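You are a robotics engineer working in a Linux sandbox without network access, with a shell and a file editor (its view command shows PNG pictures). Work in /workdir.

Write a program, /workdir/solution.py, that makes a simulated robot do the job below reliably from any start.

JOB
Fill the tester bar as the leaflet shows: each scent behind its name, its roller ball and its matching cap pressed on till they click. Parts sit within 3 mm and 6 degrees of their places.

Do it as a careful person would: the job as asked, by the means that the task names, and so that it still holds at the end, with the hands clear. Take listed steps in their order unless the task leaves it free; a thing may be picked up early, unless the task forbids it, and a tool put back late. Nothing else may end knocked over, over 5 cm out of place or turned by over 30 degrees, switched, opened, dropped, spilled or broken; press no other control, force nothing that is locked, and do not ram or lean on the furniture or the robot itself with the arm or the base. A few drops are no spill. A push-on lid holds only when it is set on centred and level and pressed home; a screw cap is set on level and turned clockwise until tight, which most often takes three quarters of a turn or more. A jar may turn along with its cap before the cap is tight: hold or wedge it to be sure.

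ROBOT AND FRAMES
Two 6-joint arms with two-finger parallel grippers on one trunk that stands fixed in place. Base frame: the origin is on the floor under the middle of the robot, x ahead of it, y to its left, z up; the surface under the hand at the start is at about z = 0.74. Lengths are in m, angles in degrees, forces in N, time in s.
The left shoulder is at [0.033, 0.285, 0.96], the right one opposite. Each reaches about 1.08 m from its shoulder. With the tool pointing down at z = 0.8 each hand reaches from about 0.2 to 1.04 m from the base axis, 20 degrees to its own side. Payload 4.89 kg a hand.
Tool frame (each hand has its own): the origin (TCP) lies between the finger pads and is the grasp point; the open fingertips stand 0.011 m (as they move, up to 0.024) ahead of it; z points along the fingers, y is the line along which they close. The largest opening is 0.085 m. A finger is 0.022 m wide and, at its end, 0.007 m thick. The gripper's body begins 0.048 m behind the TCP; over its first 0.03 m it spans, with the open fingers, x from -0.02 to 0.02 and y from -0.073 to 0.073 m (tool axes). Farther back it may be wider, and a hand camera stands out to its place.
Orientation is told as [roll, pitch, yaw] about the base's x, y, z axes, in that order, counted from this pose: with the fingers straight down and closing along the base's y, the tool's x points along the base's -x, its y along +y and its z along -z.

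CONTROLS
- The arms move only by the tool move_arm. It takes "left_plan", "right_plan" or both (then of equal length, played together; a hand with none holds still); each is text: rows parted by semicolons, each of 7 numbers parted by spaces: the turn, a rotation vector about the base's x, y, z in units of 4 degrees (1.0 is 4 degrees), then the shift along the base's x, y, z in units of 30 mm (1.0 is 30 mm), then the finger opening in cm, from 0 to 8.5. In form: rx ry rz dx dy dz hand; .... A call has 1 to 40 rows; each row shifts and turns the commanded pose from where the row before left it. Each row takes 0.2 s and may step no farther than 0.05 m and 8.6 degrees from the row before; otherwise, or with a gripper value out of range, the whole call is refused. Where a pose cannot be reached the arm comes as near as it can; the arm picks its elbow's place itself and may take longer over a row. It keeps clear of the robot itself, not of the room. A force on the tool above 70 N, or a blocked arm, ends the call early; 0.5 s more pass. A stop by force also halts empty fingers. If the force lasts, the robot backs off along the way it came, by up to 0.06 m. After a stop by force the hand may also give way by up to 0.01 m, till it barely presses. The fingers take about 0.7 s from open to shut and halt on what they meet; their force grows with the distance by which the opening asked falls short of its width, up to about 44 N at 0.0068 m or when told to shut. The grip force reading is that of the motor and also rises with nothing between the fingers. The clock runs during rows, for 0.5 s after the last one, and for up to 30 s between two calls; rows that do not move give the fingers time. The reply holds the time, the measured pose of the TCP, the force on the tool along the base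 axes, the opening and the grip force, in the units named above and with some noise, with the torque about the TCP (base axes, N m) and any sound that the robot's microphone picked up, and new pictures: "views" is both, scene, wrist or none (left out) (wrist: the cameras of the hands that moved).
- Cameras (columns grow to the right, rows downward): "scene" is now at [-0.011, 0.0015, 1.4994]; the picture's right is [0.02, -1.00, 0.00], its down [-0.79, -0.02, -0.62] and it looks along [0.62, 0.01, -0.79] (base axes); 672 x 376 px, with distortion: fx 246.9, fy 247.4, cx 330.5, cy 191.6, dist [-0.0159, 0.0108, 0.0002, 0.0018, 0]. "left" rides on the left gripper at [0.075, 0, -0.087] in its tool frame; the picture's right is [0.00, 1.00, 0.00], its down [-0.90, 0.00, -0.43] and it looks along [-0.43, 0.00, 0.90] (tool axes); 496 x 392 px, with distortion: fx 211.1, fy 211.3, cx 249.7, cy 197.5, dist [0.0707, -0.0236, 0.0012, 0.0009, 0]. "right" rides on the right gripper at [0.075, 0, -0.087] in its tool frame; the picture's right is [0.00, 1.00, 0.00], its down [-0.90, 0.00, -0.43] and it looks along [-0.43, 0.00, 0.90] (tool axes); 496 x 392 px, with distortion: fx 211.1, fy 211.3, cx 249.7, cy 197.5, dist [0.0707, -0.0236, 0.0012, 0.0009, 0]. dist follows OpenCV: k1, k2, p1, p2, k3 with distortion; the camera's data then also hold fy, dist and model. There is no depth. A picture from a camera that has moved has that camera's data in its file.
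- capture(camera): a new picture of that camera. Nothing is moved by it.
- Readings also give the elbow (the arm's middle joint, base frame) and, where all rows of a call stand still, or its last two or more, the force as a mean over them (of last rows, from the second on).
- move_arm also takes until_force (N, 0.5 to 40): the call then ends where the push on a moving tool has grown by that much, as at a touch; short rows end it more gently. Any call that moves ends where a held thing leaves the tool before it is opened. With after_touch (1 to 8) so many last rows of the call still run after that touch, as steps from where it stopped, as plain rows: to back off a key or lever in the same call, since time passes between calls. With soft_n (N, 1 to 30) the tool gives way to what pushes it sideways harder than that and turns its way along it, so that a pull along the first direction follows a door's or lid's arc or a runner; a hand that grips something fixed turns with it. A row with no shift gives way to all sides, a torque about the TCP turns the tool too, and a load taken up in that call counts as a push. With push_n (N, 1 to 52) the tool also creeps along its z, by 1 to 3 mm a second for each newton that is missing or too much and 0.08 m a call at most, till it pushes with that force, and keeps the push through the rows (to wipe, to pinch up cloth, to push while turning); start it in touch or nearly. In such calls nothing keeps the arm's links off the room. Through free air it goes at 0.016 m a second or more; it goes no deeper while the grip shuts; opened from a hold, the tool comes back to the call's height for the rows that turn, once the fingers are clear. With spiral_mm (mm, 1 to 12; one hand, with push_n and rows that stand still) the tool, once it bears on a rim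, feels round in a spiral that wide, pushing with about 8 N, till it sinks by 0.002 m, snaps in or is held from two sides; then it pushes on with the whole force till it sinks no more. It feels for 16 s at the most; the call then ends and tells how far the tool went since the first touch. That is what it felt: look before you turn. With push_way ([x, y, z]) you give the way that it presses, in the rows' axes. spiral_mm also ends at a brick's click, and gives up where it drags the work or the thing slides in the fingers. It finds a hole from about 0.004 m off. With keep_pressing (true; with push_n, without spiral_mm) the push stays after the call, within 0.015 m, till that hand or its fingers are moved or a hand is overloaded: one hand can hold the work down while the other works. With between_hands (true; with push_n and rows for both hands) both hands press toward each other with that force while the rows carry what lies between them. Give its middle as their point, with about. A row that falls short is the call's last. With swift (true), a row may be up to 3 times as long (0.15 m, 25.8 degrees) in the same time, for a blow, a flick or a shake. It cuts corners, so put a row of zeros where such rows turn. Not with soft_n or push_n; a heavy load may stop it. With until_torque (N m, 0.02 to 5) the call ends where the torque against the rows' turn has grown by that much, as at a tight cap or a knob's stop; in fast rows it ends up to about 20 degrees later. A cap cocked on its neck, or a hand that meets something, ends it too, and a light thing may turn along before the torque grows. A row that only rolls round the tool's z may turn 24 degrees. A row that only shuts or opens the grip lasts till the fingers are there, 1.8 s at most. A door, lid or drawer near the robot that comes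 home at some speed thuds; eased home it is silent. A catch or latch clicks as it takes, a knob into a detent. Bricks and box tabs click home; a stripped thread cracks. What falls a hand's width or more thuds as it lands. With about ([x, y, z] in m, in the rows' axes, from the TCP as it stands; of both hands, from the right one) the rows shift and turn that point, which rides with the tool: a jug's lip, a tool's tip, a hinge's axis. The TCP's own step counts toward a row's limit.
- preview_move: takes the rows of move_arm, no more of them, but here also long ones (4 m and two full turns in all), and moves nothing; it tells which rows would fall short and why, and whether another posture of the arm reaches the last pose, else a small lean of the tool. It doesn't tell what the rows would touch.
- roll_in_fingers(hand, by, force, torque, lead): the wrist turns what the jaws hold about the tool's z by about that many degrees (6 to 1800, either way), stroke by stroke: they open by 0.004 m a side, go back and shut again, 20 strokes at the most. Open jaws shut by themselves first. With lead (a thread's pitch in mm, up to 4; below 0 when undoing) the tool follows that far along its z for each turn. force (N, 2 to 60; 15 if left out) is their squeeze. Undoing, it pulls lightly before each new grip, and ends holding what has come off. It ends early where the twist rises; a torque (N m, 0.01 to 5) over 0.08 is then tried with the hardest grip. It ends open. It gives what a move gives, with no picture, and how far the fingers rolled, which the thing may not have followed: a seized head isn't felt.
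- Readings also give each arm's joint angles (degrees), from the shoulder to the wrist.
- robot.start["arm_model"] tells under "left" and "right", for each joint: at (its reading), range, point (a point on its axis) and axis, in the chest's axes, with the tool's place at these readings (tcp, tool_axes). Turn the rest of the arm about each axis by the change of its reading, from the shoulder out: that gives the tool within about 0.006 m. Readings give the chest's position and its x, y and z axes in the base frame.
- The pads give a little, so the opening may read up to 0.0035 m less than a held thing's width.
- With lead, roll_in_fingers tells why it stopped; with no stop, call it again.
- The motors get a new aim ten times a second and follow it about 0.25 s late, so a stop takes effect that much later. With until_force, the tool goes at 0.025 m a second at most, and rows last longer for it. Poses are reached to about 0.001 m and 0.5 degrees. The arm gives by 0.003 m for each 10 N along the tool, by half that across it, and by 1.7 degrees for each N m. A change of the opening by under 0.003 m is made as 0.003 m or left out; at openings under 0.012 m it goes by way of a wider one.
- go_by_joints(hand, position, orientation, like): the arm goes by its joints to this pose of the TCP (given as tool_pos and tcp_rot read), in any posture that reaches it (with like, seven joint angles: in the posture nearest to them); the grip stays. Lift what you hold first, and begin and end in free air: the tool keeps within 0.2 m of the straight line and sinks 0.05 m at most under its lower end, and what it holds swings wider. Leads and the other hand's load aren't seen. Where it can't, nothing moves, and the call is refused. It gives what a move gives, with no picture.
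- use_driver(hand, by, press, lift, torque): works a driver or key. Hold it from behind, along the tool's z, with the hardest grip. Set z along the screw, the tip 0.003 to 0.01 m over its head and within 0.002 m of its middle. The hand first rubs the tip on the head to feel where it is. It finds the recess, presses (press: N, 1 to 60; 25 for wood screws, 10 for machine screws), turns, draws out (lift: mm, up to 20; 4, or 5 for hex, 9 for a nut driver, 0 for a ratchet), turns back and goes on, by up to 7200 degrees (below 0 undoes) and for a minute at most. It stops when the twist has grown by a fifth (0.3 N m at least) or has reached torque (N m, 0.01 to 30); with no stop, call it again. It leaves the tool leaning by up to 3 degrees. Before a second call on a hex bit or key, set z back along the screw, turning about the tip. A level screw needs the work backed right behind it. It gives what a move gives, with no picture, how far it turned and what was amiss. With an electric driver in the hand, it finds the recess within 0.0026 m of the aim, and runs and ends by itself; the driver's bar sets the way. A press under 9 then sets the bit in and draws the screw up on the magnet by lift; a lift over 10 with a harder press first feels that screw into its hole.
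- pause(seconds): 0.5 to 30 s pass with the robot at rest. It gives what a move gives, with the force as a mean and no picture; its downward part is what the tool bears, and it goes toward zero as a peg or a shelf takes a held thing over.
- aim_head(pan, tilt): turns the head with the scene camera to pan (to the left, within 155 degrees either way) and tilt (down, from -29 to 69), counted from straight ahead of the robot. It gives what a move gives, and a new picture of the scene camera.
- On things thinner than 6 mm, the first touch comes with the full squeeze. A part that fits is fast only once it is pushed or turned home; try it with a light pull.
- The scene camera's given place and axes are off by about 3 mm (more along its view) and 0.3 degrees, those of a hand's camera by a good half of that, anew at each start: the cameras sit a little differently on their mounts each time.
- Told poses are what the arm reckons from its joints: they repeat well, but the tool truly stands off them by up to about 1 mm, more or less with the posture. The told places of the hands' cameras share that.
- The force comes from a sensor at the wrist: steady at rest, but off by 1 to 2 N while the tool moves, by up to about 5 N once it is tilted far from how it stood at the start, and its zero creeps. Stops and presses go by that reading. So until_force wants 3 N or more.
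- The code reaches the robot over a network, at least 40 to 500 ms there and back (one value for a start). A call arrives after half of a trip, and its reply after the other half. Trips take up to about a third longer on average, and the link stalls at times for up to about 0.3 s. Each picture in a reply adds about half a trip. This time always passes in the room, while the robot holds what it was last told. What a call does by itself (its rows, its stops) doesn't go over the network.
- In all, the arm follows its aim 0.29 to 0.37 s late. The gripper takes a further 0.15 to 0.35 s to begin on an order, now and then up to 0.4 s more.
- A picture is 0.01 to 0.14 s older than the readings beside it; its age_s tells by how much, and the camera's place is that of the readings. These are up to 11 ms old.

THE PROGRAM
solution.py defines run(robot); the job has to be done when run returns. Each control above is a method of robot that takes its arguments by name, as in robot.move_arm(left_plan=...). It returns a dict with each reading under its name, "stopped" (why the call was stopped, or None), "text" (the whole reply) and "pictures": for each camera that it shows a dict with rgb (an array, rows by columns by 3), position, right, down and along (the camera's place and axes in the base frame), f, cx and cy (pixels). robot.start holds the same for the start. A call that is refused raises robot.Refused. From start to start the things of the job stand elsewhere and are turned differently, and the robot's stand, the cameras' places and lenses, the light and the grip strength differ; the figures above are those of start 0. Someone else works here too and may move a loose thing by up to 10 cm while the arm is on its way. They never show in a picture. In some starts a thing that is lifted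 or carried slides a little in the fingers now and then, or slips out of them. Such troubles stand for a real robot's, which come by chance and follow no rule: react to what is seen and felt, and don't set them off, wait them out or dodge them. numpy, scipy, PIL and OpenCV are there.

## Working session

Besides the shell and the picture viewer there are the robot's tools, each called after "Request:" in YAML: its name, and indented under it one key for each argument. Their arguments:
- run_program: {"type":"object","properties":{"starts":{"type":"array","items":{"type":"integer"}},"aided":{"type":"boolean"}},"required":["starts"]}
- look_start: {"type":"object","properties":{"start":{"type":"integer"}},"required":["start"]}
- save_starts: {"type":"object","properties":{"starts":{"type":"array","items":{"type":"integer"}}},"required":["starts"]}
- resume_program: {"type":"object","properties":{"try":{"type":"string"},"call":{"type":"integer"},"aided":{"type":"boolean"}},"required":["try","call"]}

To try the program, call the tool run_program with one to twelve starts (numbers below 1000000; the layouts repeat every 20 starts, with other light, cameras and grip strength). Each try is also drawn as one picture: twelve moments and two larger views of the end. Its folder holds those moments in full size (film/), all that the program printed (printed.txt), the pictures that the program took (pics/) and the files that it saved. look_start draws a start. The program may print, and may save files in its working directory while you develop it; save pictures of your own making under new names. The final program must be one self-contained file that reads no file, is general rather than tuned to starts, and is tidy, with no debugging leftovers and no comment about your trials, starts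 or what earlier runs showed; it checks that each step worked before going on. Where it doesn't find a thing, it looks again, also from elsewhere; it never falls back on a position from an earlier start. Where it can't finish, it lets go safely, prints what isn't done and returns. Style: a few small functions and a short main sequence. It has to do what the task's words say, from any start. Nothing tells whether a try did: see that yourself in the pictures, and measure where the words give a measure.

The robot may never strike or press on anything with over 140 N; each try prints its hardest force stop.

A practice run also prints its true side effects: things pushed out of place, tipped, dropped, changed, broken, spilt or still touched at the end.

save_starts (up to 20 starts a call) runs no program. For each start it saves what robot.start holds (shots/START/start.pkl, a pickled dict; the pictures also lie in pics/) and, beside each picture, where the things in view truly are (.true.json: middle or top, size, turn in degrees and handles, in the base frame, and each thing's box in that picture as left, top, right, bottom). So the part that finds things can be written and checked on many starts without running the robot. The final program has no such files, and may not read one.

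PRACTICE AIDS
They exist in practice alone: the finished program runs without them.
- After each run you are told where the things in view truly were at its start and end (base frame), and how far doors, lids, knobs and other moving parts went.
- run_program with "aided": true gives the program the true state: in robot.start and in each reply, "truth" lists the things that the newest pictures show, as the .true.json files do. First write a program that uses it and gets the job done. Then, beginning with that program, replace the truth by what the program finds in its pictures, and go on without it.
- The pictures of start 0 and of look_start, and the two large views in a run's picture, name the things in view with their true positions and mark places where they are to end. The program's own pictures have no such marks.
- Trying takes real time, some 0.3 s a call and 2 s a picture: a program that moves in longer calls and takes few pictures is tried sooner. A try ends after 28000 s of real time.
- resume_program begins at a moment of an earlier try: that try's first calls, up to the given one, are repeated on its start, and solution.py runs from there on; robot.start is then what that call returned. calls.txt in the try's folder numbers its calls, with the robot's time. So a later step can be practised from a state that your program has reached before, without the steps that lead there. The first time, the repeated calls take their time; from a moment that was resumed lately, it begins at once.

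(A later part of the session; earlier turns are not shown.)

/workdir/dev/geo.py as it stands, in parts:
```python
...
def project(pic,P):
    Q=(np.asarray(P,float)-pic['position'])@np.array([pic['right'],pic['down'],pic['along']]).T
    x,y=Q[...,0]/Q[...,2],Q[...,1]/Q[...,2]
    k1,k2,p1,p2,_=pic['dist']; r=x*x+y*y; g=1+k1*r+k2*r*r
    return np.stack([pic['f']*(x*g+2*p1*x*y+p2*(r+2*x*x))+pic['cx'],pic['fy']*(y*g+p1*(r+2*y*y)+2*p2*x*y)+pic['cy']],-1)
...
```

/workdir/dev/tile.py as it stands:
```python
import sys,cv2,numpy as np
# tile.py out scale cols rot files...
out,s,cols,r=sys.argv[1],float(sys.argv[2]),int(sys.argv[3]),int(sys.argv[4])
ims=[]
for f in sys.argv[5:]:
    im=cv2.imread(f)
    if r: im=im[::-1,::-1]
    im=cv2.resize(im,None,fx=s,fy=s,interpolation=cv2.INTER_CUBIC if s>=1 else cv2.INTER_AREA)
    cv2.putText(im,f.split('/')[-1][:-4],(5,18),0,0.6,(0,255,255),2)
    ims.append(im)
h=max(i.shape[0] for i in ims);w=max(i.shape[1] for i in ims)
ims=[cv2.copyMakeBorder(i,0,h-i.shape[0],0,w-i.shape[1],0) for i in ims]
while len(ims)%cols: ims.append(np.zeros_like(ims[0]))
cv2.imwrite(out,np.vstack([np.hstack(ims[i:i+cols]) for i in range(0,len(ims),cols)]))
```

Request:
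run_program:
  starts: [30,31,32,33,34,35,36,37,38,39]
  aided: true

```text
start 30: the program ran to its end; ended at 123 s after 74 calls; force stops 0; side effects: none; picture: runs/008_start30/film.png
truly, at the start (base frame, m): tester bar middle [0.6, -0.015, 0.757], turned -90.0 degrees; peony tester bottle middle [0.756, -0.156, 0.773], turned 12.0 degrees; rose tester bottle middle [0.427, 0.071, 0.773], turned -151.0 degrees; fern tester bottle middle [0.416, 0.018, 0.773], turned -137.0 degrees; lilac tester bottle middle [0.711, 0.233, 0.773], turned 17.0 degrees; honey tester bottle middle [0.716, 0.165, 0.773], turned 55.0 degrees; blotter cup middle [0.353, -0.198, 0.784], turned -152.0 degrees; header card middle [0.762, 0.185, 0.809], turned -90.0 degrees; roller ball middle [0.705, -0.264, 0.757], turned -74.0 degrees; tester cap middle [0.714, -0.124, 0.756], turned -101.0 degrees; roller ball middle [0.719, -0.31, 0.757], turned -74.0 degrees; tester cap middle [0.732, 0.016, 0.756], turned -84.0 degrees; roller ball middle [0.661, -0.277, 0.757], turned -74.0 degrees; tester cap middle [0.705, 0.112, 0.756], turned -81.0 degrees; roller ball middle [0.675, -0.323, 0.757], turned -74.0 degrees; tester cap middle [0.693, -0.196, 0.751], turned 113.0 degrees
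truly, at the end (base frame, m): tester bar middle [0.6, -0.015, 0.757], turned -90.0 degrees; peony tester bottle middle [0.756, -0.156, 0.773], turned 12.0 degrees; rose tester bottle middle [0.427, 0.071, 0.773], turned -151.0 degrees; fern tester bottle middle [0.416, 0.018, 0.773], turned -137.0 degrees; lilac tester bottle middle [0.711, 0.233, 0.773], turned 17.0 degrees; lagoon tester bottle middle [0.836, 0.146, 0.773], turned 125.0 degrees; honey tester bottle middle [0.716, 0.165, 0.773], turned 55.0 degrees; blotter cup middle [0.353, -0.198, 0.784], turned -152.0 degrees; header card middle [0.762, 0.185, 0.809], turned -90.0 degrees; roller ball middle [0.705, -0.264, 0.757], turned -74.0 degrees; tester cap middle [0.714, -0.124, 0.756], turned -101.0 degrees; roller ball middle [0.719, -0.31, 0.757], turned -74.0 degrees; tester cap middle [0.732, 0.016, 0.756], turned -84.0 degrees; roller ball middle [0.661, -0.277, 0.757], turned -74.0 degrees; tester cap middle [0.705, 0.112, 0.756], turned -81.0 degrees; roller ball middle [0.675, -0.323, 0.757], turned -74.0 degrees

start 31: the program ran to its end; ended at 93 s after 74 calls; force stops 0; side effects: none; picture: runs/008_start31/film.png
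truly, at the start (base frame, m): tester bar middle [0.601, -0.178, 0.757], turned -91.0 degrees; peony tester bottle middle [0.883, 0.024, 0.773], turned -72.0 degrees; rose tester bottle middle [0.76, -0.148, 0.773], turned -169.0 degrees; fern tester bottle middle [0.432, -0.116, 0.773], turned -105.0 degrees; lilac tester bottle middle [0.749, -0.101, 0.773], turned -94.0 degrees; lagoon tester bottle middle [0.763, -0.248, 0.773], turned -79.0 degrees; honey tester bottle middle [0.493, -0.104, 0.773], turned -90.0 degrees; blotter cup middle [0.452, -0.348, 0.784], turned -174.0 degrees; header card middle [0.761, 0.032, 0.809], turned -87.0 degrees; roller ball middle [0.697, -0.418, 0.757], turned -87.0 degrees; tester cap middle [0.686, -0.252, 0.756], turned -95.0 degrees; roller ball middle [0.699, -0.466, 0.757], turned -87.0 degrees; tester cap middle [0.685, -0.143, 0.756], turned -85.0 degrees; roller ball middle [0.651, -0.42, 0.757], turned -87.0 degrees; tester cap middle [0.7, 0.005, 0.756], turned -92.0 degrees; roller ball middle [0.653, -0.468, 0.757], turned -87.0 degrees
truly, at the end (base frame, m): tester bar middle [0.601, -0.178, 0.757], turned -91.0 degrees; peony tester bottle middle [0.883, 0.024, 0.773], turned -72.0 degrees; rose tester bottle middle [0.76, -0.148, 0.773], turned -169.0 degrees; fern tester bottle middle [0.432, -0.116, 0.773], turned -105.0 degrees; lilac tester bottle middle [0.749, -0.101, 0.773], turned -94.0 degrees; lagoon tester bottle middle [0.763, -0.248, 0.773], turned -79.0 degrees; honey tester bottle middle [0.493, -0.104, 0.773], turned -90.0 degrees; blotter cup middle [0.452, -0.348, 0.784], turned -174.0 degrees; header card middle [0.761, 0.032, 0.809], turned -87.0 degrees; roller ball middle [0.697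, -0.418, 0.757], turned -87.0 degrees; tester cap middle [0.686, -0.252, 0.756], turned -95.0 degrees; tester cap middle [0.685, -0.143, 0.756], turned -85.0 degrees; roller ball middle [0.651, -0.42, 0.757], turned -87.0 degrees; tester cap middle [0.7, 0.005, 0.756], turned -92.0 degrees; tester cap middle [0.729, -0.317, 0.756], turned -107.0 degrees; roller ball middle [0.605, -0.423, 0.757], turned -87.0 degrees

start 32: the program ran to its end; ended at 82 s after 74 calls; force stops 0; side effects: none; picture: runs/008_start32/film.png
truly, at the start (base frame, m): tester bar middle [0.59, -0.032, 0.757], turned -94.0 degrees; peony tester bottle middle [0.764, -0.091, 0.773], turned -156.0 degrees; rose tester bottle middle [0.493, -0.057, 0.773], turned 8.0 degrees; fern tester bottle middle [0.425, 0.166, 0.773], turned 71.0 degrees; lilac tester bottle middle [0.435, 0.226, 0.773], turned -137.0 degrees; lagoon tester bottle middle [0.46, 0.274, 0.773], turned 110.0 degrees; honey tester bottle middle [0.471, 0.182, 0.773], turned -105.0 degrees; blotter cup middle [0.766, -0.016, 0.784], turned -123.0 degrees; header card middle [0.814, 0.171, 0.809], turned -111.0 degrees; roller ball middle [0.622, -0.25, 0.757], turned -89.0 degrees; tester cap middle [0.719, -0.093, 0.756], turned -107.0 degrees; roller ball middle [0.623, -0.298, 0.757], turned -89.0 degrees; tester cap middle [0.705, 0.012, 0.756], turned -77.0 degrees; roller ball middle [0.576, -0.251, 0.757], turned -89.0 degrees; tester cap middle [0.685, 0.153, 0.751], turned 10.0 degrees; roller ball middle [0.577, -0.299, 0.757], turned -89.0 degrees
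truly, at the end (base frame, m): tester bar middle [0.59, -0.032, 0.757], turned -94.0 degrees; peony tester bottle middle [0.764, -0.091, 0.773], turned -156.0 degrees; rose tester bottle middle [0.493, -0.057, 0.773], turned 8.0 degrees; fern tester bottle middle [0.425, 0.166, 0.773], turned 71.0 degrees; lilac tester bottle middle [0.435, 0.226, 0.773], turned -137.0 degrees; lagoon tester bottle middle [0.46, 0.274, 0.773], turned 110.0 degrees; honey tester bottle middle [0.471, 0.182, 0.773], turned -105.0 degrees; blotter cup middle [0.766, -0.016, 0.784], turned -123.0 degrees; header card middle [0.814, 0.171, 0.809], turned -111.0 degrees; roller ball middle [0.622, -0.25, 0.757], turned -89.0 degrees; tester cap middle [0.719, -0.093, 0.756], turned -107.0 degrees; tester cap middle [0.705, 0.012, 0.756], turned -77.0 degrees; roller ball middle [0.576, -0.251, 0.757], turned -89.0 degrees; tester cap middle [0.685, 0.153, 0.751], turned 10.0 degrees; tester cap middle [0.708, -0.195, 0.756], turned -102.0 degrees; roller ball middle [0.53, -0.251, 0.757], turned -89.0 degrees

start 33: the program ran to its end; ended at 110 s after 74 calls; force stops 0; side effects: none; picture: runs/008_start33/film.png
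truly, at the start (base frame, m): tester bar middle [0.606, -0.003, 0.757], turned -88.0 degrees; peony tester bottle middle [0.742, -0.072, 0.773], turned -137.0 degrees; rose tester bottle middle [0.405, 0.091, 0.773], turned 148.0 degrees; fern tester bottle middle [0.471, -0.088, 0.773], turned 26.0 degrees; lilac tester bottle middle [0.497, -0.027, 0.773], turned 146.0 degrees; lagoon tester bottle middle [0.491, 0.136, 0.773], turned 101.0 degrees; honey tester bottle middle [0.458, 0.091, 0.773], turned -63.0 degrees; blotter cup middle [0.758, -0.154, 0.784], turned 74.0 degrees; header card middle [0.748, 0.176, 0.809], turned -91.0 degrees; roller ball middle [0.751, -0.274, 0.757], turned -106.0 degrees; tester cap middle [0.772, -0.027, 0.756], turned -77.0 degrees; roller ball middle [0.738, -0.32, 0.757], turned -106.0 degrees; tester cap middle [0.731, 0.013, 0.756], turned -94.0 degrees; roller ball middle [0.707, -0.261, 0.757], turned -106.0 degrees; tester cap middle [0.686, 0.113, 0.756], turned -88.0 degrees; roller ball middle [0.694, -0.308, 0.757], turned -106.0 degrees
truly, at the end (base frame, m): tester bar middle [0.606, -0.003, 0.757], turned -88.0 degrees; peony tester bottle middle [0.742, -0.072, 0.773], turned -137.0 degrees; rose tester bottle middle [0.405, 0.091, 0.773], turned 148.0 degrees; fern tester bottle middle [0.471, -0.088, 0.773], turned 26.0 degrees; lilac tester bottle middle [0.497, -0.027, 0.773], turned 146.0 degrees; lagoon tester bottle middle [0.491, 0.136, 0.773], turned 101.0 degrees; honey tester bottle middle [0.458, 0.091, 0.773], turned -63.0 degrees; blotter cup middle [0.758, -0.154, 0.784], turned 74.0 degrees; header card middle [0.748, 0.176, 0.809], turned -91.0 degrees; roller ball middle [0.751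, -0.274, 0.757], turned -106.0 degrees; tester cap middle [0.772, -0.027, 0.756], turned -77.0 degrees; roller ball middle [0.738, -0.32, 0.757], turned -106.0 degrees; tester cap middle [0.731, 0.013, 0.756], turned -94.0 degrees; roller ball middle [0.707, -0.261, 0.757], turned -106.0 degrees; tester cap middle [0.686, 0.113, 0.756], turned -88.0 degrees; roller ball middle [0.694, -0.308, 0.757], turned -106.0 degrees

start 34: the program ran to its end; ended at 92 s after 74 calls; force stops 0; side effects: none; picture: runs/008_start34/film.png
truly, at the start (base frame, m): tester bar middle [0.561, 0.034, 0.757], turned -90.0 degrees; peony tester bottle middle [0.874, 0.235, 0.773], turned -90.0 degrees; rose tester bottle middle [0.475, 0.1, 0.773], turned -166.0 degrees; fern tester bottle middle [0.394, 0.026, 0.773], turned -162.0 degrees; lilac tester bottle middle [0.67, 0.321, 0.773], turned -88.0 degrees; lagoon tester bottle middle [0.372, 0.134, 0.773], turned 3.0 degrees; honey tester bottle middle [0.55, 0.327, 0.773], turned 83.0 degrees; blotter cup middle [0.591, -0.303, 0.784], turned 73.0 degrees; header card middle [0.712, 0.235, 0.809], turned -90.0 degrees; roller ball middle [0.656, -0.174, 0.757], turned -89.0 degrees; tester cap middle [0.709, -0.023, 0.751], turned -78.0 degrees; roller ball middle [0.657, -0.222, 0.757], turned -89.0 degrees; tester cap middle [0.654, -0.038, 0.756], turned -114.0 degrees; roller ball middle [0.61, -0.175, 0.757], turned -89.0 degrees; tester cap middle [0.646, 0.18, 0.756], turned -83.0 degrees; roller ball middle [0.611, -0.223, 0.757], turned -89.0 degrees
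truly, at the end (base frame, m): tester bar middle [0.561, 0.034, 0.757], turned -90.0 degrees; peony tester bottle middle [0.874, 0.235, 0.773], turned -90.0 degrees; rose tester bottle middle [0.475, 0.1, 0.773], turned -166.0 degrees; fern tester bottle middle [0.394, 0.026, 0.773], turned -162.0 degrees; lilac tester bottle middle [0.67, 0.321, 0.773], turned -88.0 degrees; lagoon tester bottle middle [0.372, 0.134, 0.773], turned 3.0 degrees; honey tester bottle middle [0.55, 0.327, 0.773], turned 83.0 degrees; blotter cup middle [0.591, -0.303, 0.784], turned 73.0 degrees; header card middle [0.712, 0.235, 0.809], turned -90.0 degrees; roller ball middle [0.656, -0.174, 0.757], turned -89.0 degrees; tester cap middle [0.709, -0.023, 0.751], turned -78.0 degrees; roller ball middle [0.657, -0.222, 0.757], turned -89.0 degrees; tester cap middle [0.654, -0.038, 0.756], turned -114.0 degrees; roller ball middle [0.61, -0.175, 0.757], turned -89.0 degrees; tester cap middle [0.646, 0.18, 0.756], turned -83.0 degrees; roller ball middle [0.611, -0.223, 0.757], turned -89.0 degrees

start 35: the program ran to its end; ended at 106 s after 74 calls; force stops 0; side effects: none; picture: runs/008_start35/film.png
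truly, at the start (base frame, m): tester bar middle [0.65, -0.065, 0.757], turned -90.0 degrees; peony tester bottle middle [0.76, 0.122, 0.773], turned 117.0 degrees; rose tester bottle middle [0.552, 0.193, 0.773], turned -24.0 degrees; fern tester bottle middle [0.54, 0.006, 0.773], turned 88.0 degrees; lilac tester bottle middle [0.784, 0.236, 0.773], turned -42.0 degrees; honey tester bottle middle [0.559, 0.099, 0.773], turned -165.0 degrees; blotter cup middle [0.535, -0.071, 0.784], turned 62.0 degrees; header card middle [0.821, 0.113, 0.809], turned -85.0 degrees; roller ball middle [0.631, -0.284, 0.757], turned -78.0 degrees; tester cap middle [0.745, -0.172, 0.756], turned -85.0 degrees; roller ball middle [0.641, -0.331, 0.757], turned -78.0 degrees; tester cap middle [0.735, -0.051, 0.756], turned -99.0 degrees; roller ball middle [0.586, -0.294, 0.757], turned -78.0 degrees; tester cap middle [0.754, 0.058, 0.756], turned -94.0 degrees; roller ball middle [0.596, -0.341, 0.757], turned -78.0 degrees; tester cap middle [0.71, -0.256, 0.751], turned -10.0 degrees
truly, at the end (base frame, m): tester bar middle [0.65, -0.065, 0.757], turned -90.0 degrees; peony tester bottle middle [0.76, 0.122, 0.773], turned 117.0 degrees; rose tester bottle middle [0.552, 0.193, 0.773], turned -24.0 degrees; fern tester bottle middle [0.54, 0.006, 0.773], turned 88.0 degrees; lilac tester bottle middle [0.784, 0.236, 0.773], turned -42.0 degrees; lagoon tester bottle middle [0.898, 0.076, 0.773], turned 111.0 degrees; honey tester bottle middle [0.559, 0.099, 0.773], turned -165.0 degrees; blotter cup middle [0.535, -0.071, 0.784], turned 62.0 degrees; header card middle [0.821, 0.113, 0.809], turned -85.0 degrees; roller ball middle [0.631, -0.284, 0.757], turned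 -78.0 degrees; tester cap middle [0.745, -0.172, 0.756], turned -85.0 degrees; roller ball middle [0.641, -0.331, 0.757], turned -78.0 degrees; tester cap middle [0.735, -0.051, 0.756], turned -99.0 degrees; roller ball middle [0.586, -0.294, 0.757], turned -78.0 degrees; tester cap middle [0.754, 0.058, 0.756], turned -94.0 degrees; roller ball middle [0.596, -0.341, 0.757], turned -78.0 degrees

start 36: the program ran to its end; ended at 84 s after 74 calls; force stops 0; side effects: none; picture: runs/008_start36/film.png
truly, at the start (base frame, m): tester bar middle [0.588, 0.021, 0.757], turned -89.0 degrees; peony tester bottle middle [0.502, 0.016, 0.773], turned -81.0 degrees; rose tester bottle middle [0.669, 0.154, 0.773], turned 141.0 degrees; fern tester bottle middle [0.473, 0.191, 0.773], turned -2.0 degrees; lilac tester bottle middle [0.823, 0.292, 0.773], turned 70.0 degrees; lagoon tester bottle middle [0.741, -0.031, 0.773], turned 34.0 degrees; honey tester bottle middle [0.471, 0.145, 0.773], turned 133.0 degrees; blotter cup middle [0.755, -0.126, 0.784], turned -56.0 degrees; header card middle [0.747, 0.258, 0.809], turned -93.0 degrees; roller ball middle [0.73, -0.229, 0.757], turned -104.0 degrees; tester cap middle [0.672, -0.04, 0.756], turned -62.0 degrees; roller ball middle [0.718, -0.276, 0.757], turned -104.0 degrees; tester cap middle [0.75, 0.054, 0.756], turned -98.0 degrees; roller ball middle [0.685, -0.218, 0.757], turned -104.0 degrees; tester cap middle [0.757, 0.126, 0.751], turned 31.0 degrees; roller ball middle [0.674, -0.264, 0.757], turned -104.0 degrees
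truly, at the end (base frame, m): tester bar middle [0.588, 0.021, 0.757], turned -89.0 degrees; peony tester bottle middle [0.502, 0.016, 0.773], turned -81.0 degrees; rose tester bottle middle [0.669, 0.154, 0.773], turned 141.0 degrees; fern tester bottle middle [0.473, 0.191, 0.773], turned -2.0 degrees; lilac tester bottle middle [0.823, 0.292, 0.773], turned 70.0 degrees; lagoon tester bottle middle [0.741, -0.031, 0.773], turned 34.0 degrees; honey tester bottle middle [0.471, 0.145, 0.773], turned 133.0 degrees; blotter cup middle [0.755, -0.126, 0.784], turned -56.0 degrees; header card middle [0.747, 0.258, 0.809], turned -93.0 degrees; roller ball middle [0.73, -0.229, 0.757], turned -104.0 degrees; tester cap middle [0.672, -0.04, 0.756], turned -62.0 degrees; roller ball middle [0.718, -0.276, 0.757], turned -104.0 degrees; tester cap middle [0.75, 0.054, 0.756], turned -98.0 degrees; roller ball middle [0.685, -0.218, 0.757], turned -104.0 degrees; tester cap middle [0.757, 0.126, 0.751], turned 31.0 degrees; roller ball middle [0.674, -0.264, 0.757], turned -104.0 degrees

start 37: the program ran to its end; ended at 101 s after 74 calls; force stops 0; side effects: none; picture: runs/008_start37/film.png
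truly, at the start (base frame, m): tester bar middle [0.6, -0.065, 0.757], turned -90.0 degrees; peony tester bottle middle [0.712, 0.193, 0.773], turned -166.0 degrees; rose tester bottle middle [0.753, -0.126, 0.773], turned 146.0 degrees; fern tester bottle middle [0.468, -0.154, 0.773], turned -179.0 degrees; lilac tester bottle middle [0.515, -0.086, 0.773], turned -130.0 degrees; lagoon tester bottle middle [0.489, -0.029, 0.773], turned -108.0 degrees; honey tester bottle middle [0.461, 0.06, 0.773], turned -102.0 degrees; blotter cup middle [0.764, -0.212, 0.784], turned 158.0 degrees; header card middle [0.807, 0.16, 0.809], turned -80.0 degrees; roller ball middle [0.6, -0.29, 0.757], turned -81.0 degrees; tester cap middle [0.742, -0.058, 0.756], turned -92.0 degrees; roller ball middle [0.608, -0.337, 0.757], turned -81.0 degrees; tester cap middle [0.697, -0.037, 0.756], turned -66.0 degrees; roller ball middle [0.555, -0.297, 0.757], turned -81.0 degrees; tester cap middle [0.733, 0.115, 0.751], turned 37.0 degrees; roller ball middle [0.562, -0.345, 0.757], turned -81.0 degrees
truly, at the end (base frame, m): tester bar middle [0.6, -0.065, 0.757], turned -90.0 degrees; peony tester bottle middle [0.712, 0.193, 0.773], turned -166.0 degrees; rose tester bottle middle [0.753, -0.126, 0.773], turned 146.0 degrees; fern tester bottle middle [0.468, -0.154, 0.773], turned -179.0 degrees; lilac tester bottle middle [0.515, -0.086, 0.773], turned -130.0 degrees; lagoon tester bottle middle [0.489, -0.029, 0.773], turned -108.0 degrees; honey tester bottle middle [0.461, 0.06, 0.773], turned -102.0 degrees; blotter cup middle [0.764, -0.212, 0.784], turned 158.0 degrees; header card middle [0.807, 0.16, 0.809], turned -80.0 degrees; roller ball middle [0.6,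 -0.29, 0.757], turned -81.0 degrees; tester cap middle [0.742, -0.058, 0.756], turned -92.0 degrees; roller ball middle [0.608, -0.337, 0.757], turned -81.0 degrees; tester cap middle [0.697, -0.037, 0.756], turned -66.0 degrees; tester cap middle [0.733, 0.115, 0.751], turned 37.0 degrees; tester cap middle [0.689, -0.18, 0.756], turned -51.0 degrees; tester cap middle [0.689, -0.109, 0.756], turned -106.0 degrees

start 38: the program ran to its end; ended at 93 s after 74 calls; force stops 0; side effects: none; picture: runs/008_start38/film.png
truly, at the start (base frame, m): tester bar middle [0.594, -0.111, 0.757], turned -85.0 degrees; peony tester bottle middle [0.781, -0.058, 0.773], turned 46.0 degrees; rose tester bottle middle [0.446, 0.152, 0.773], turned 175.0 degrees; fern tester bottle middle [0.494, -0.138, 0.773], turned -126.0 degrees; lilac tester bottle middle [0.406, 0.063, 0.773], turned 130.0 degrees; honey tester bottle middle [0.897, 0.045, 0.773], turned 83.0 degrees; blotter cup middle [0.489, -0.339, 0.784], turned -96.0 degrees; header card middle [0.762, 0.085, 0.809], turned -90.0 degrees; roller ball middle [0.723, -0.353, 0.757], turned -86.0 degrees; tester cap middle [0.716, -0.188, 0.751], turned -45.0 degrees; roller ball middle [0.725, -0.401, 0.757], turned -86.0 degrees; tester cap middle [0.742, -0.106, 0.756], turned -104.0 degrees; roller ball middle [0.677, -0.356, 0.757], turned -86.0 degrees; tester cap middle [0.707, 0.02, 0.751], turned 30.0 degrees; roller ball middle [0.68, -0.403, 0.757], turned -86.0 degrees; tester cap middle [0.705, -0.277, 0.751], turned -90.0 degrees
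truly, at the end (base frame, m): tester bar middle [0.594, -0.111, 0.757], turned -85.0 degrees; peony tester bottle middle [0.781, -0.058, 0.773], turned 46.0 degrees; rose tester bottle middle [0.446, 0.152, 0.773], turned 175.0 degrees; fern tester bottle middle [0.494, -0.138, 0.773], turned -126.0 degrees; lilac tester bottle middle [0.406, 0.063, 0.773], turned 130.0 degrees; lagoon tester bottle middle [0.821, 0.154, 0.773], turned 149.0 degrees; honey tester bottle middle [0.897, 0.045, 0.773], turned 83.0 degrees; blotter cup middle [0.489, -0.339, 0.784], turned -96.0 degrees; header card middle [0.762, 0.085, 0.809], turned -90.0 degrees; roller ball middle [0.723, -0.353, 0.757], turned -86.0 degrees; tester cap middle [0.716, -0.188, 0.751], turned -45.0 degrees; roller ball middle [0.725, -0.401, 0.757], turned -86.0 degrees; tester cap middle [0.742, -0.106, 0.756], turned -104.0 degrees; roller ball middle [0.677, -0.356, 0.757], turned -86.0 degrees; tester cap middle [0.707, 0.02, 0.751], turned 30.0 degrees; roller ball middle [0.68, -0.403, 0.757], turned -86.0 degrees

start 39: the program ran to its end; ended at 95 s after 74 calls; force stops 0; side effects: none; picture: runs/008_start39/film.png
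truly, at the start (base frame, m): tester bar middle [0.618, -0.031, 0.757], turned -88.0 degrees; peony tester bottle middle [0.388, 0.227, 0.773], turned 34.0 degrees; rose tester bottle middle [0.71, 0.192, 0.773], turned 99.0 degrees; fern tester bottle middle [0.502, -0.02, 0.773], turned 98.0 degrees; lilac tester bottle middle [0.616, 0.167, 0.773], turned 78.0 degrees; lagoon tester bottle middle [0.494, 0.032, 0.773], turned 6.0 degrees; honey tester bottle middle [0.857, 0.183, 0.773], turned -28.0 degrees; blotter cup middle [0.76, -0.01, 0.784], turned -33.0 degrees; header card middle [0.766, 0.199, 0.809], turned -84.0 degrees; roller ball middle [0.71, -0.246, 0.757], turned -78.0 degrees; tester cap middle [0.735, -0.096, 0.756], turned -90.0 degrees; roller ball middle [0.72, -0.293, 0.757], turned -78.0 degrees; tester cap middle [0.699, 0.014, 0.756], turned -88.0 degrees; roller ball middle [0.665, -0.256, 0.757], turned -78.0 degrees; tester cap middle [0.7, 0.141, 0.756], turned -90.0 degrees; roller ball middle [0.675, -0.303, 0.757], turned -78.0 degrees
truly, at the end (base frame, m): tester bar middle [0.618, -0.031, 0.757], turned -88.0 degrees; peony tester bottle middle [0.388, 0.227, 0.773], turned 34.0 degrees; rose tester bottle middle [0.71, 0.192, 0.773], turned 99.0 degrees; fern tester bottle middle [0.502, -0.02, 0.773], turned 98.0 degrees; lilac tester bottle middle [0.616, 0.167, 0.773], turned 78.0 degrees; lagoon tester bottle middle [0.494, 0.032, 0.773], turned 6.0 degrees; honey tester bottle middle [0.857, 0.183, 0.773], turned -28.0 degrees; blotter cup middle [0.76, -0.01, 0.784], turned -33.0 degrees; header card middle [0.766, 0.199, 0.809], turned -84.0 degrees; roller ball middle [0.71, -0.246, 0.757], turned -78.0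 degrees; tester cap middle [0.735, -0.096, 0.756], turned -90.0 degrees; roller ball middle [0.72, -0.293, 0.757], turned -78.0 degrees; tester cap middle [0.699, 0.014, 0.756], turned -88.0 degrees; roller ball middle [0.665, -0.256, 0.757], turned -78.0 degrees; tester cap middle [0.7, 0.141, 0.756], turned -90.0 degrees; tester cap middle [0.743, -0.186, 0.751], turned 94.0 degrees
```

```bash
cd /workdir
cat > dev/data.py <<'E'
import pickle,glob,numpy as np,os
def rundir(s): return sorted(glob.glob(f'/workdir/runs/00[789]_start{s}'))[-1]
def load(s,name): return pickle.load(open(f'{rundir(s)}/{name}.pkl','rb'))
def names(s,pat): return sorted(os.path.basename(f)[:-4] for f in glob.glob(f'{rundir(s)}/{pat}.pkl'))
def th(p):
    t=p['truth']; return t['things'] if isinstance(t,dict) else t
def alltruth(s,pats=('sur_*','cal_*','caps*','cup*','card*')):
    out=[]
    for pat in pats:
        for n in names(s,pat):
            for t in th(load(s,n)):
                if not any(o['name']==t['name'] and np.linalg.norm(np.subtract(o['centre'],t['centre']))<.003 for o in out): out.append(t)
    return out
E
cd dev; python - <<'E'
from data import *
from collections import Counter
for s in range(30,40):
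    T=alltruth(s); print(s,dict(Counter(t['name'].replace('tester ','') if 'tester bottle' not in t['name'] else 'bottle' for t in T)))
for t in T:
    if not any(k in t['name'] for k in ('tester','roller ball')): print(t)
E
cd ..; r=runs/008_start30; python dev/tile.py /tmp/a.png 1 4 1 $r/sur_left1a.png $r/sur_left2a.png $r/sur_right1a.png $r/sur_right2a.png $r/card0.png $r/card1.png $r/card2.png $r/card3.png $r/caps0.png $r/caps1.png $r/cup0.png $r/cup1.png
```

```text
30 {'bar': 1, 'bottle': 6, 'blotter cup': 1, 'header card': 1, 'roller ball': 5, 'cap': 6, 'bottle block': 1, 'card block': 1}
31 {'bar': 1, 'bottle': 6, 'blotter cup': 1, 'header card': 1, 'roller ball': 5, 'cap': 6, 'card block': 1}
32 {'bar': 1, 'bottle': 6, 'blotter cup': 1, 'header card': 1, 'roller ball': 5, 'cap': 5}
33 {'bar': 1, 'bottle': 6, 'blotter cup': 1, 'header card': 1, 'roller ball': 6, 'cap': 6, 'bottle block': 1, 'leaflet': 1}
34 {'bar': 1, 'bottle': 6, 'blotter cup': 1, 'header card': 1, 'roller ball': 5, 'cap': 6, 'bottle block': 1, 'leaflet': 1}
35 {'bar': 1, 'bottle': 6, 'blotter cup': 1, 'header card': 1, 'roller ball': 4, 'cap': 6, 'leaflet': 1, 'bottle block': 1, 'card block': 1}
36 {'bar': 1, 'bottle': 6, 'blotter cup': 1, 'header card': 1, 'roller ball': 6, 'cap': 6, 'bottle block': 1, 'leaflet': 1}
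37 {'bar': 1, 'bottle': 6, 'blotter cup': 1, 'header card': 1, 'roller ball': 4, 'cap': 6, 'leaflet': 1, 'bottle block': 1}
38 {'bar': 1, 'bottle': 6, 'blotter cup': 1, 'header card': 1, 'roller ball': 5, 'cap': 6, 'card block': 1}
39 {'bar': 1, 'bottle': 6, 'blotter cup': 1, 'header card': 1, 'roller ball': 5, 'cap': 6, 'bottle block': 1, 'leaflet': 1}
{'name': 'blotter cup', 'centre': [0.76, -0.01, 0.784], 'size': [0.034, 0.034, 0.089], 'yaw': -33.0, 'tilt': 0, 'foot_top_z': [0.74, 0.829]}
{'name': 'header card', 'centre': [0.766, 0.199, 0.809], 'size': [0.17, 0.003, 0.13], 'yaw': -84.0, 'tilt': 2, 'foot_top_z': [0.744, 0.874]}
{'name': 'bottle block', 'centre': [0.615, 0.23, 0.75], 'size': [0.092, 0.136, 0.02], 'yaw': -90.0, 'tilt': 0, 'foot_top_z': [0.74, 0.76]}
{'name': 'leaflet', 'centre': [0.921, -0.084, 0.873], 'size': [0.42, 0.193, 0.265], 'yaw': -88.0, 'tilt': 0, 'foot_top_z': [0.74, 1.005]}
```

View /tmp/a.png

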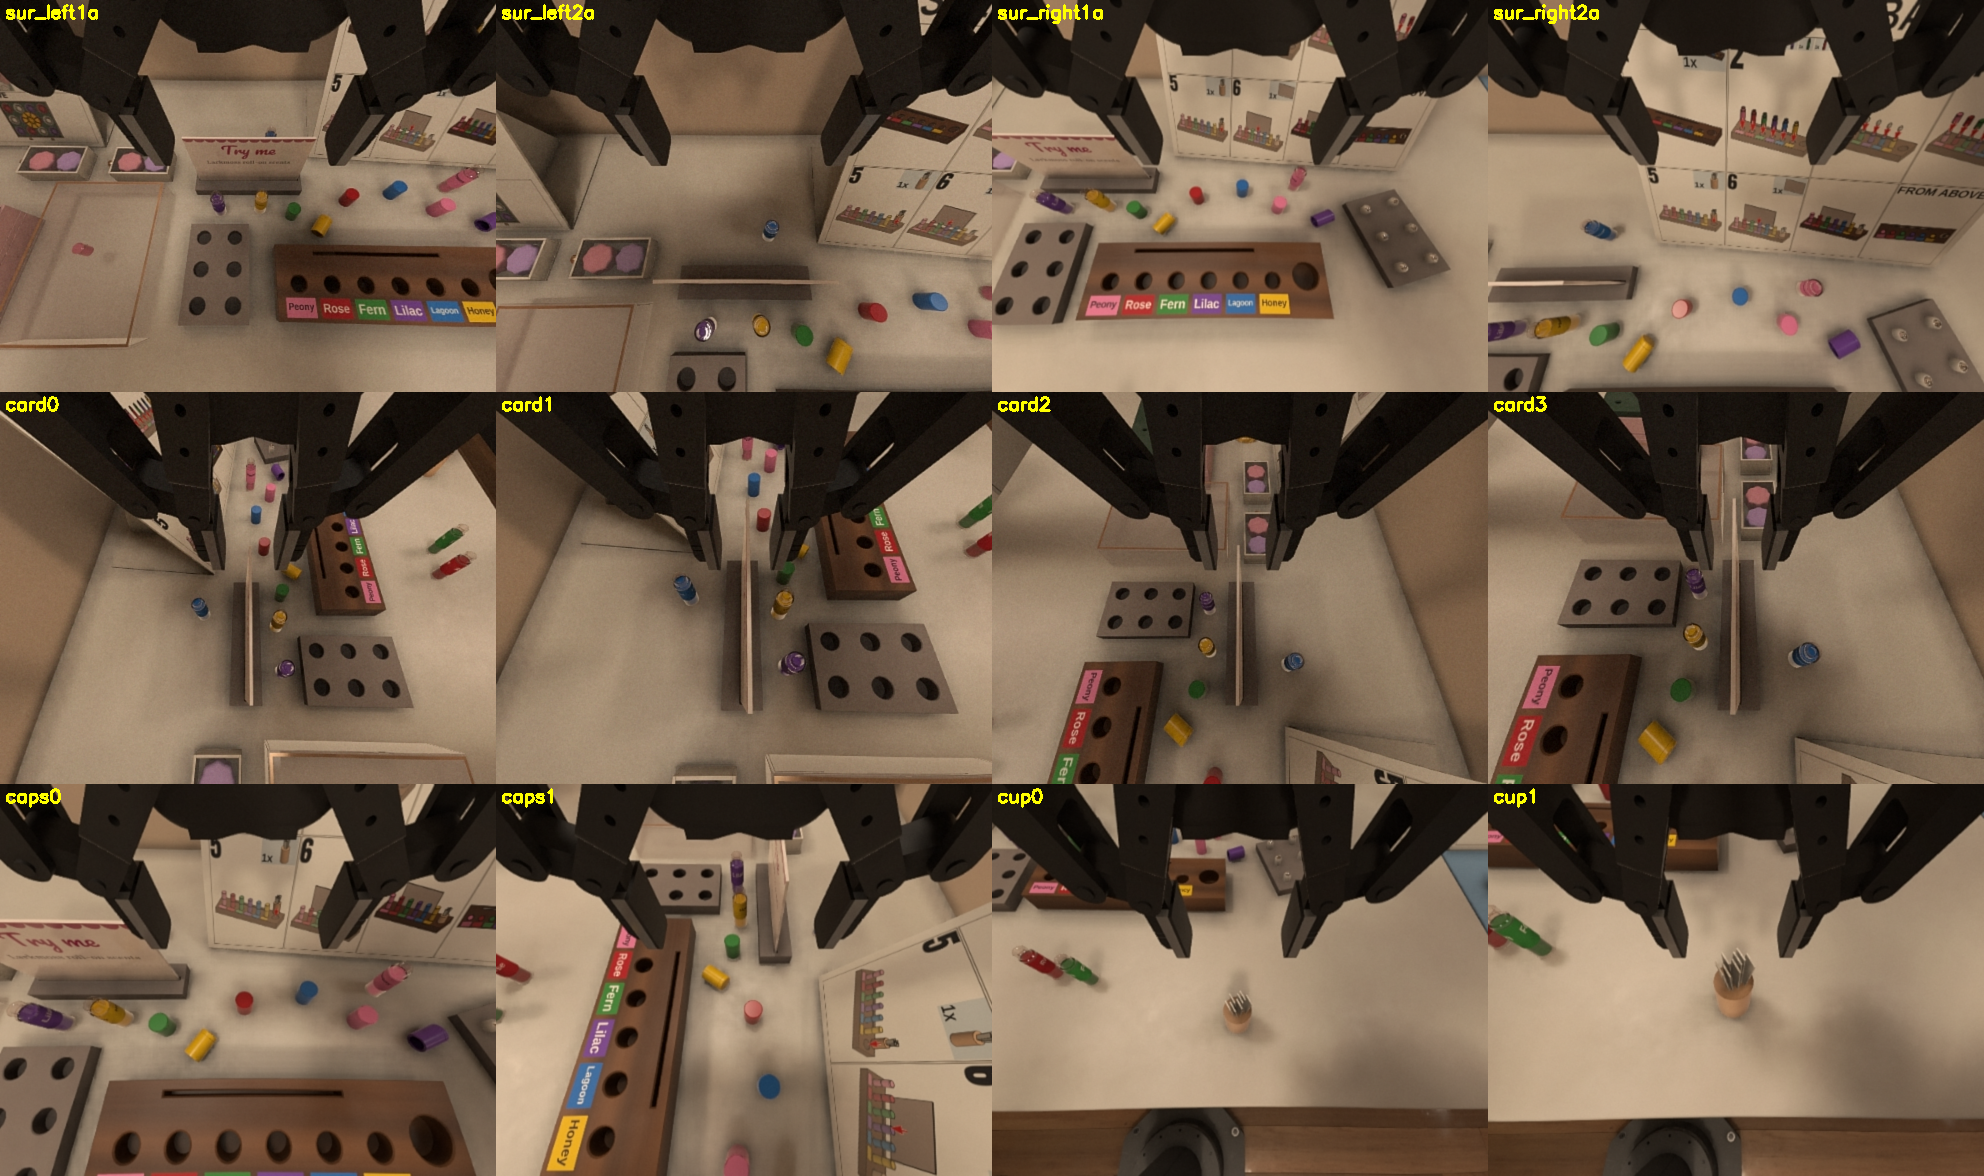

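```bash
cd /workdir/dev; cat > st1.py <<'E'
from data import *
from geo import *
import sys,time
def relief(a,b):
    """rectify both on a common virtual camera; SGBM"""
    e=np.array(b['position'])-a['position'];base=np.linalg.norm(e);e/=base
    z=np.array([0.15,0,-1.]);z-=e*(z@e);z/=np.linalg.norm(z);M=np.array([e,np.cross(z,e),z])
    f=240.;u,v=np.meshgrid(np.arange(-300,300),np.arange(-170,170))
    D=np.stack([u/f,v/f,np.ones(u.shape)],-1)@M
    ims=[];ok=[]
    for p in (a,b):
        m=project(p,p['position']+D).astype(np.float32)
        ims.append(cv2.remap(cv2.GaussianBlur(p['rgb'],(0,0),.7),m[...,0],m[...,1],cv2.INTER_LINEAR))
        ok.append((m[...,0]>2)&(m[...,0]<493)&(m[...,1]>2)&(m[...,1]<389))
    sg=cv2.StereoSGBM_create(16,64,5,P1=600,P2=2400,disp12MaxDiff=1,uniquenessRatio=15,speckleWindowSize=60,speckleRange=1,mode=cv2.STEREO_SGBM_MODE_HH)
    d=sg.compute(ims[0],ims[1])/16.
    g=cv2.cvtColor(ims[0],cv2.COLOR_RGB2GRAY).astype(np.float32)
    gx=np.abs(cv2.Sobel(g,cv2.CV_32F,1,0))/8
    hand=cv2.dilate((cv2.blur(g,(5,5))<40).astype(np.uint8),np.ones((9,9)))
    k=(d>17)&(gx>3)&ok[0]&(hand==0)
    return a['position']+D[k]*(f*base/d[k])[:,None],ims,d
def top(s):
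    P=[]
    for n in names(s,'sur_*a'):
        p,ims,d=relief(load(s,n),load(s,n[:-1]+'b'));P.append(p)
    P=np.vstack(P);P=P[np.argsort(P[:,2])]
    im=np.zeros((400,550,3),np.uint8)
    r=((1.05-P[:,0])*500).astype(int);c=((.5-P[:,1])*500).astype(int)
    k=(r>=0)&(r<400)&(c>=0)&(c<550)&(P[:,2]>.749)
    col=cv2.applyColorMap(np.clip((P[k,2]-.74)/.15*255,0,255).astype(np.uint8)[:,None],cv2.COLORMAP_JET)[:,0]
    im[r[k],c[k]]=col
    for t in alltruth(s):
        cv2.circle(im,(int((.5-t['centre'][1])*500),int((1.05-t['centre'][0])*500)),7,(255,255,255),1)
    return im
if __name__=='__main__':
    t=time.time();o=[top(s) for s in (30,31,35,38)];print(time.time()-t)
    cv2.imwrite('/tmp/a.png',cv2.resize(np.vstack([np.hstack(o[:2]),np.hstack(o[2:])]),None,fx=1.5,fy=1.5,interpolation=0))
E
python st1.py
```

```text
2.9478085041046143
```

View /tmp/a.png

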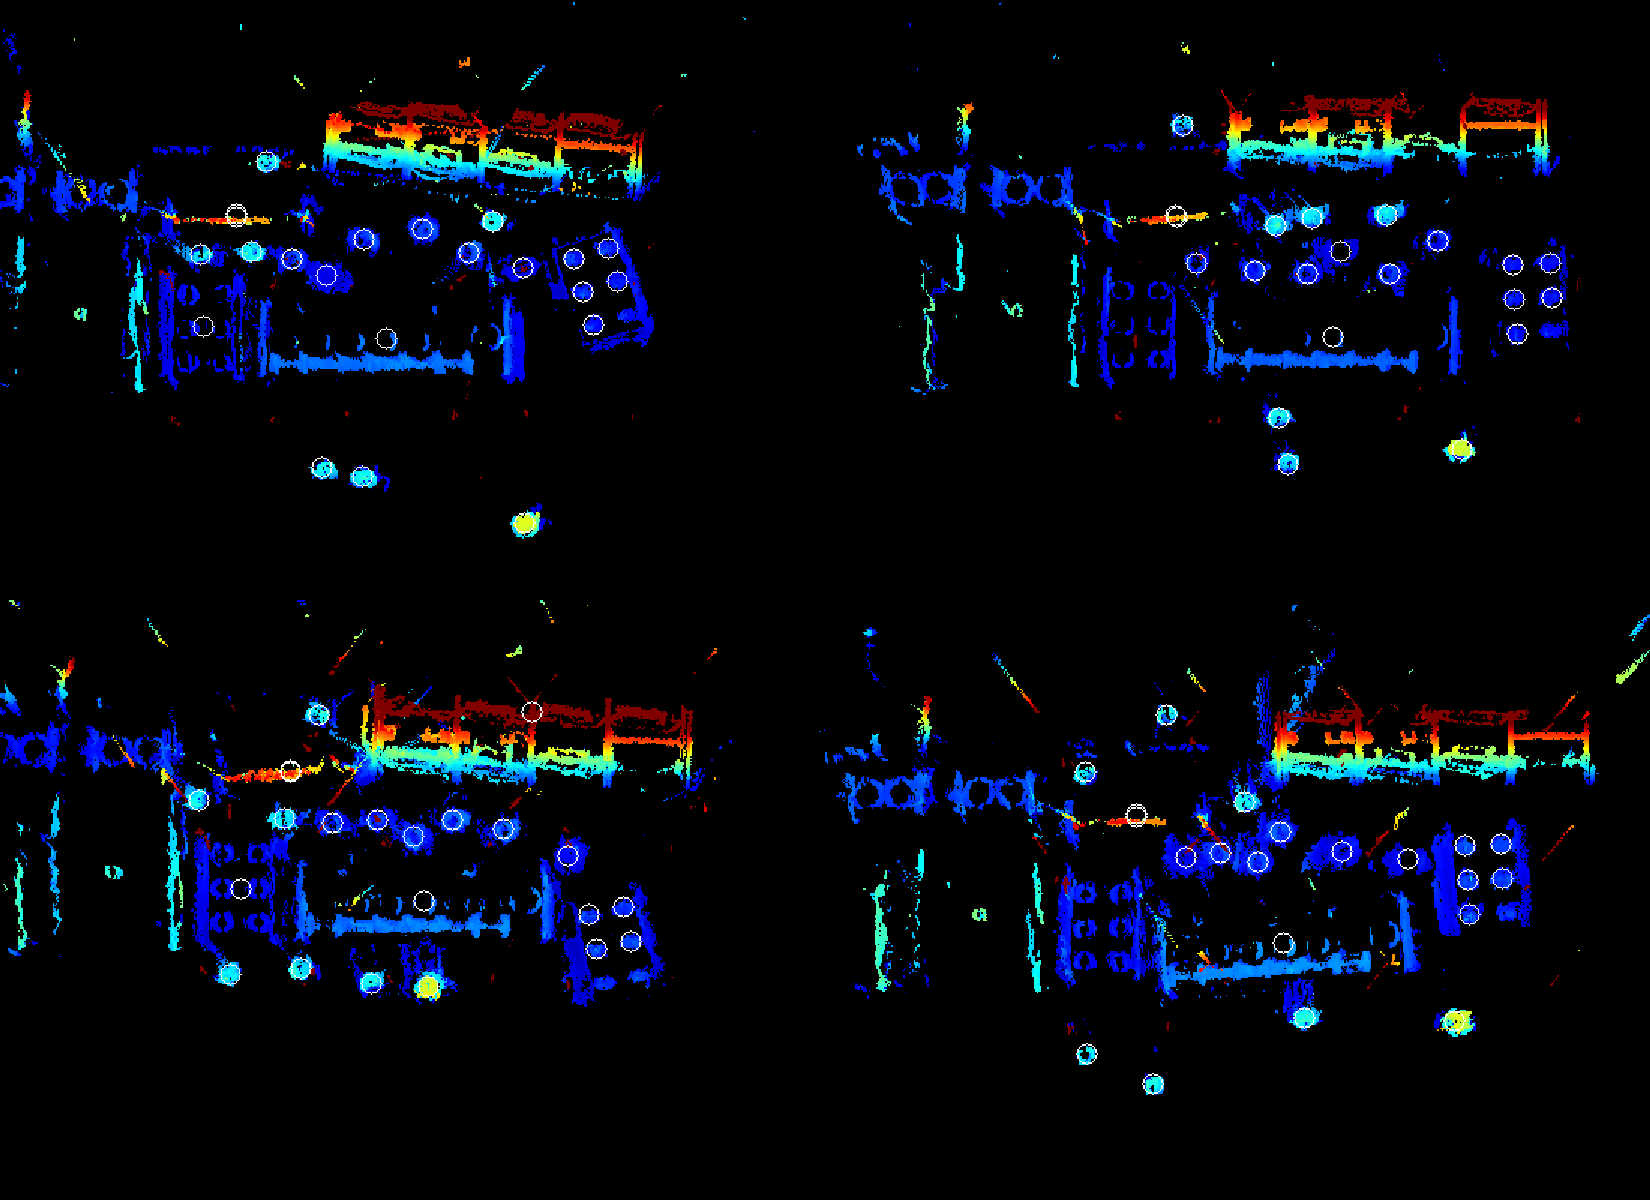

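```bash
cd /workdir/dev; cat > col1.py <<'E'
from data import *
from geo import *
S='peony rose fern lilac lagoon honey'.split()
def hs(c):
    c=c/c.max(); h=cv2.cvtColor(np.float32(c).reshape(1,1,3),cv2.COLOR_RGB2HSV)[0,0]; return '%3d/%2d'%(h[0],h[1]*100)
for s in list(range(20,40,1)):
  for side in ('left','right'):
    p=load(s,f'cal_{side}'+('3' if s<30 else '0')); b=th(p)[0]
    y=np.radians(b['yaw']);u=np.array([np.cos(y),np.sin(y),0]);v=np.cross([0,0,1],u);c=np.array(b['centre'])+[0,0,.017]
    def at(P): 
        m=project(p,P).round().astype(int);k=(m[:,0]>=0)&(m[:,0]<496)&(m[:,1]>=0)&(m[:,1]<392); return np.median(p['rgb'][m[k,1],m[k,0]],0)
    im=p['rgb'].reshape(-1,3).astype(float);g=im.sum(1);w=np.median(im[g>np.percentile(g,70)],0)
    gr=np.stack(np.meshgrid(np.linspace(-.016,.016,15),np.linspace(-.009,.009,9)),-1).reshape(-1,2)
    o=[at(c+(gr[:,:1]-.132+.044*i)*u+(gr[:,1:]-.032)*v) for i in range(6)]+[at(c+gr[:,:1]*8*u+(gr[:,1:]*.5+.018)*v)]
    if side=='right' or s%4==0: print(s,side[0],w.astype(int),' '.join(hs(x/w)+'/%2d'%(100*(x/w).max()) for x in o), 'sharp %.0f'%np.percentile(np.abs(np.diff(p['rgb'][...,1].astype(float),axis=1)),99.7),'noise %.1f'%np.median(np.abs(np.diff(p['rgb'][:100,:,1].astype(float),axis=1))), 'dark',np.median(p['rgb'][370:,200:300],(0,1)))
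E
python col1.py
```

```text
20 l [155 142 123] 328/39/105   0/66/78 117/47/66 267/53/78 216/67/93  46/79/107  19/34/49 sharp 66 noise 2.0 dark [25. 21. 16.]
20 r [164 144 122] 324/37/115 356/66/90 124/47/75 265/53/84 215/71/93  47/80/101  20/37/46 sharp 70 noise 1.0 dark [23. 18. 14.]
21 r [180 160 139] 324/37/114 358/62/93 119/41/77 265/51/87 215/71/98  47/79/108  20/37/47 sharp 57 noise 1.0 dark [30. 25. 20.]
22 r [176 156 137] 326/37/105   2/56/90 118/30/77 264/43/82 220/59/83  45/74/84  16/32/44 sharp 35 noise 1.0 dark [27. 22. 17.]
23 r [172 150 136] 325/38/109 356/60/90 121/39/76 266/49/88 217/66/97  46/74/108  18/35/47 sharp 41 noise 2.0 dark [29. 23. 19.]
24 l [164 141 116] 329/38/87   3/61/79 112/42/68 266/50/83 219/63/95  48/81/102  22/35/48 sharp 45 noise 1.0 dark [27. 21. 15.]
24 r [178 159 136] 322/35/111   0/55/91 118/41/77 266/53/86 216/69/94  48/80/101  19/34/48 sharp 52 noise 1.0 dark [32. 26. 20.]
25 r [192 173 149] 323/33/109   0/57/90 128/37/78 261/44/87 215/67/96  48/78/101  19/37/46 sharp 40 noise 1.0 dark [35. 30. 24.]
26 r [139 123 107] 325/36/118 357/63/93 121/44/78 265/53/86 215/69/91  47/84/97  23/42/46 sharp 50 noise 1.0 dark [24. 19. 15.]
27 r [160 143 126] 324/37/114 357/64/94 124/46/79 265/52/89 214/70/98  47/78/105  23/38/47 sharp 47 noise 2.0 dark [25. 21. 17.]
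28 l [162 139 117] 328/41/100   0/64/77 114/46/65 266/52/80 215/69/92  48/81/108  19/35/46 sharp 59 noise 2.0 dark [28. 22. 16.]
28 r [175 154 132] 325/38/111   0/59/87 116/38/73 265/49/85 217/66/94  47/80/102  22/37/45 sharp 49 noise 1.0 dark [29. 23. 18.]
29 r [173 148 125] 323/36/114 359/59/92 115/40/78 265/47/86 215/66/92  47/78/98  21/36/46 sharp 44 noise 1.0 dark [24. 18. 13.]
30 r [189 164 136] 323/36/111   0/54/91 124/35/78 263/51/90 217/65/96  47/82/100  19/35/48 sharp 47 noise 1.0 dark [31. 24. 18.]
31 r [166 154 135] 326/38/115 356/65/93 123/42/77 264/52/89 215/68/87  46/80/92  20/34/45 sharp 60 noise 1.0 dark [26. 22. 18.]
32 l [147 129 109] 322/37/108 359/65/82 116/47/65 265/53/82 216/70/94  47/80/107  21/36/47 sharp 69 noise 2.0 dark [23. 18. 14.]
32 r [145 130 113] 325/38/113 357/66/91 121/42/76 264/53/92 215/71/100  47/81/112  18/34/47 sharp 55 noise 1.0 dark [23. 18. 15.]
33 r [195 172 153] 324/37/116 356/62/92 123/40/78 264/50/89 215/69/93  48/81/102  20/34/49 sharp 83 noise 2.0 dark [32. 26. 21.]
34 r [151 128 107] 323/39/118 357/67/90 125/48/72 263/54/88 216/71/102  48/81/116  20/37/47 sharp 67 noise 2.0 dark [22. 16. 12.]
35 r [186 159 132] 324/37/112 359/56/97 126/33/87 260/37/103 218/64/101  46/78/98  20/33/50 sharp 33 noise 2.0 dark [29. 23. 17.]
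36 l [231 200 169] 323/36/107 358/66/80 116/43/65 264/54/81 217/65/95  50/77/109  22/34/47 sharp 76 noise 1.0 dark [38. 31. 24.]
36 r [184 161 135] 324/36/110 359/60/89 114/42/74 264/50/88 215/67/99  48/79/110  23/35/48 sharp 53 noise 1.0 dark [31. 25. 19.]
37 r [209 195 173] 323/33/105 355/59/92 127/41/79 262/46/93 215/64/101  48/73/103  21/36/48 sharp 46 noise 1.0 dark [33. 29. 23.]
38 r [227 200 177] 322/34/107 355/56/91 127/40/81 261/42/93 218/63/95  47/78/89  20/35/46 sharp 41 noise 1.0 dark [39. 32. 27.]
39 r [202 182 163] 323/34/110 359/53/92 114/38/78 264/49/92 216/66/96  47/80/104  15/32/49 sharp 64 noise 2.0 dark [36. 30. 25.]
```

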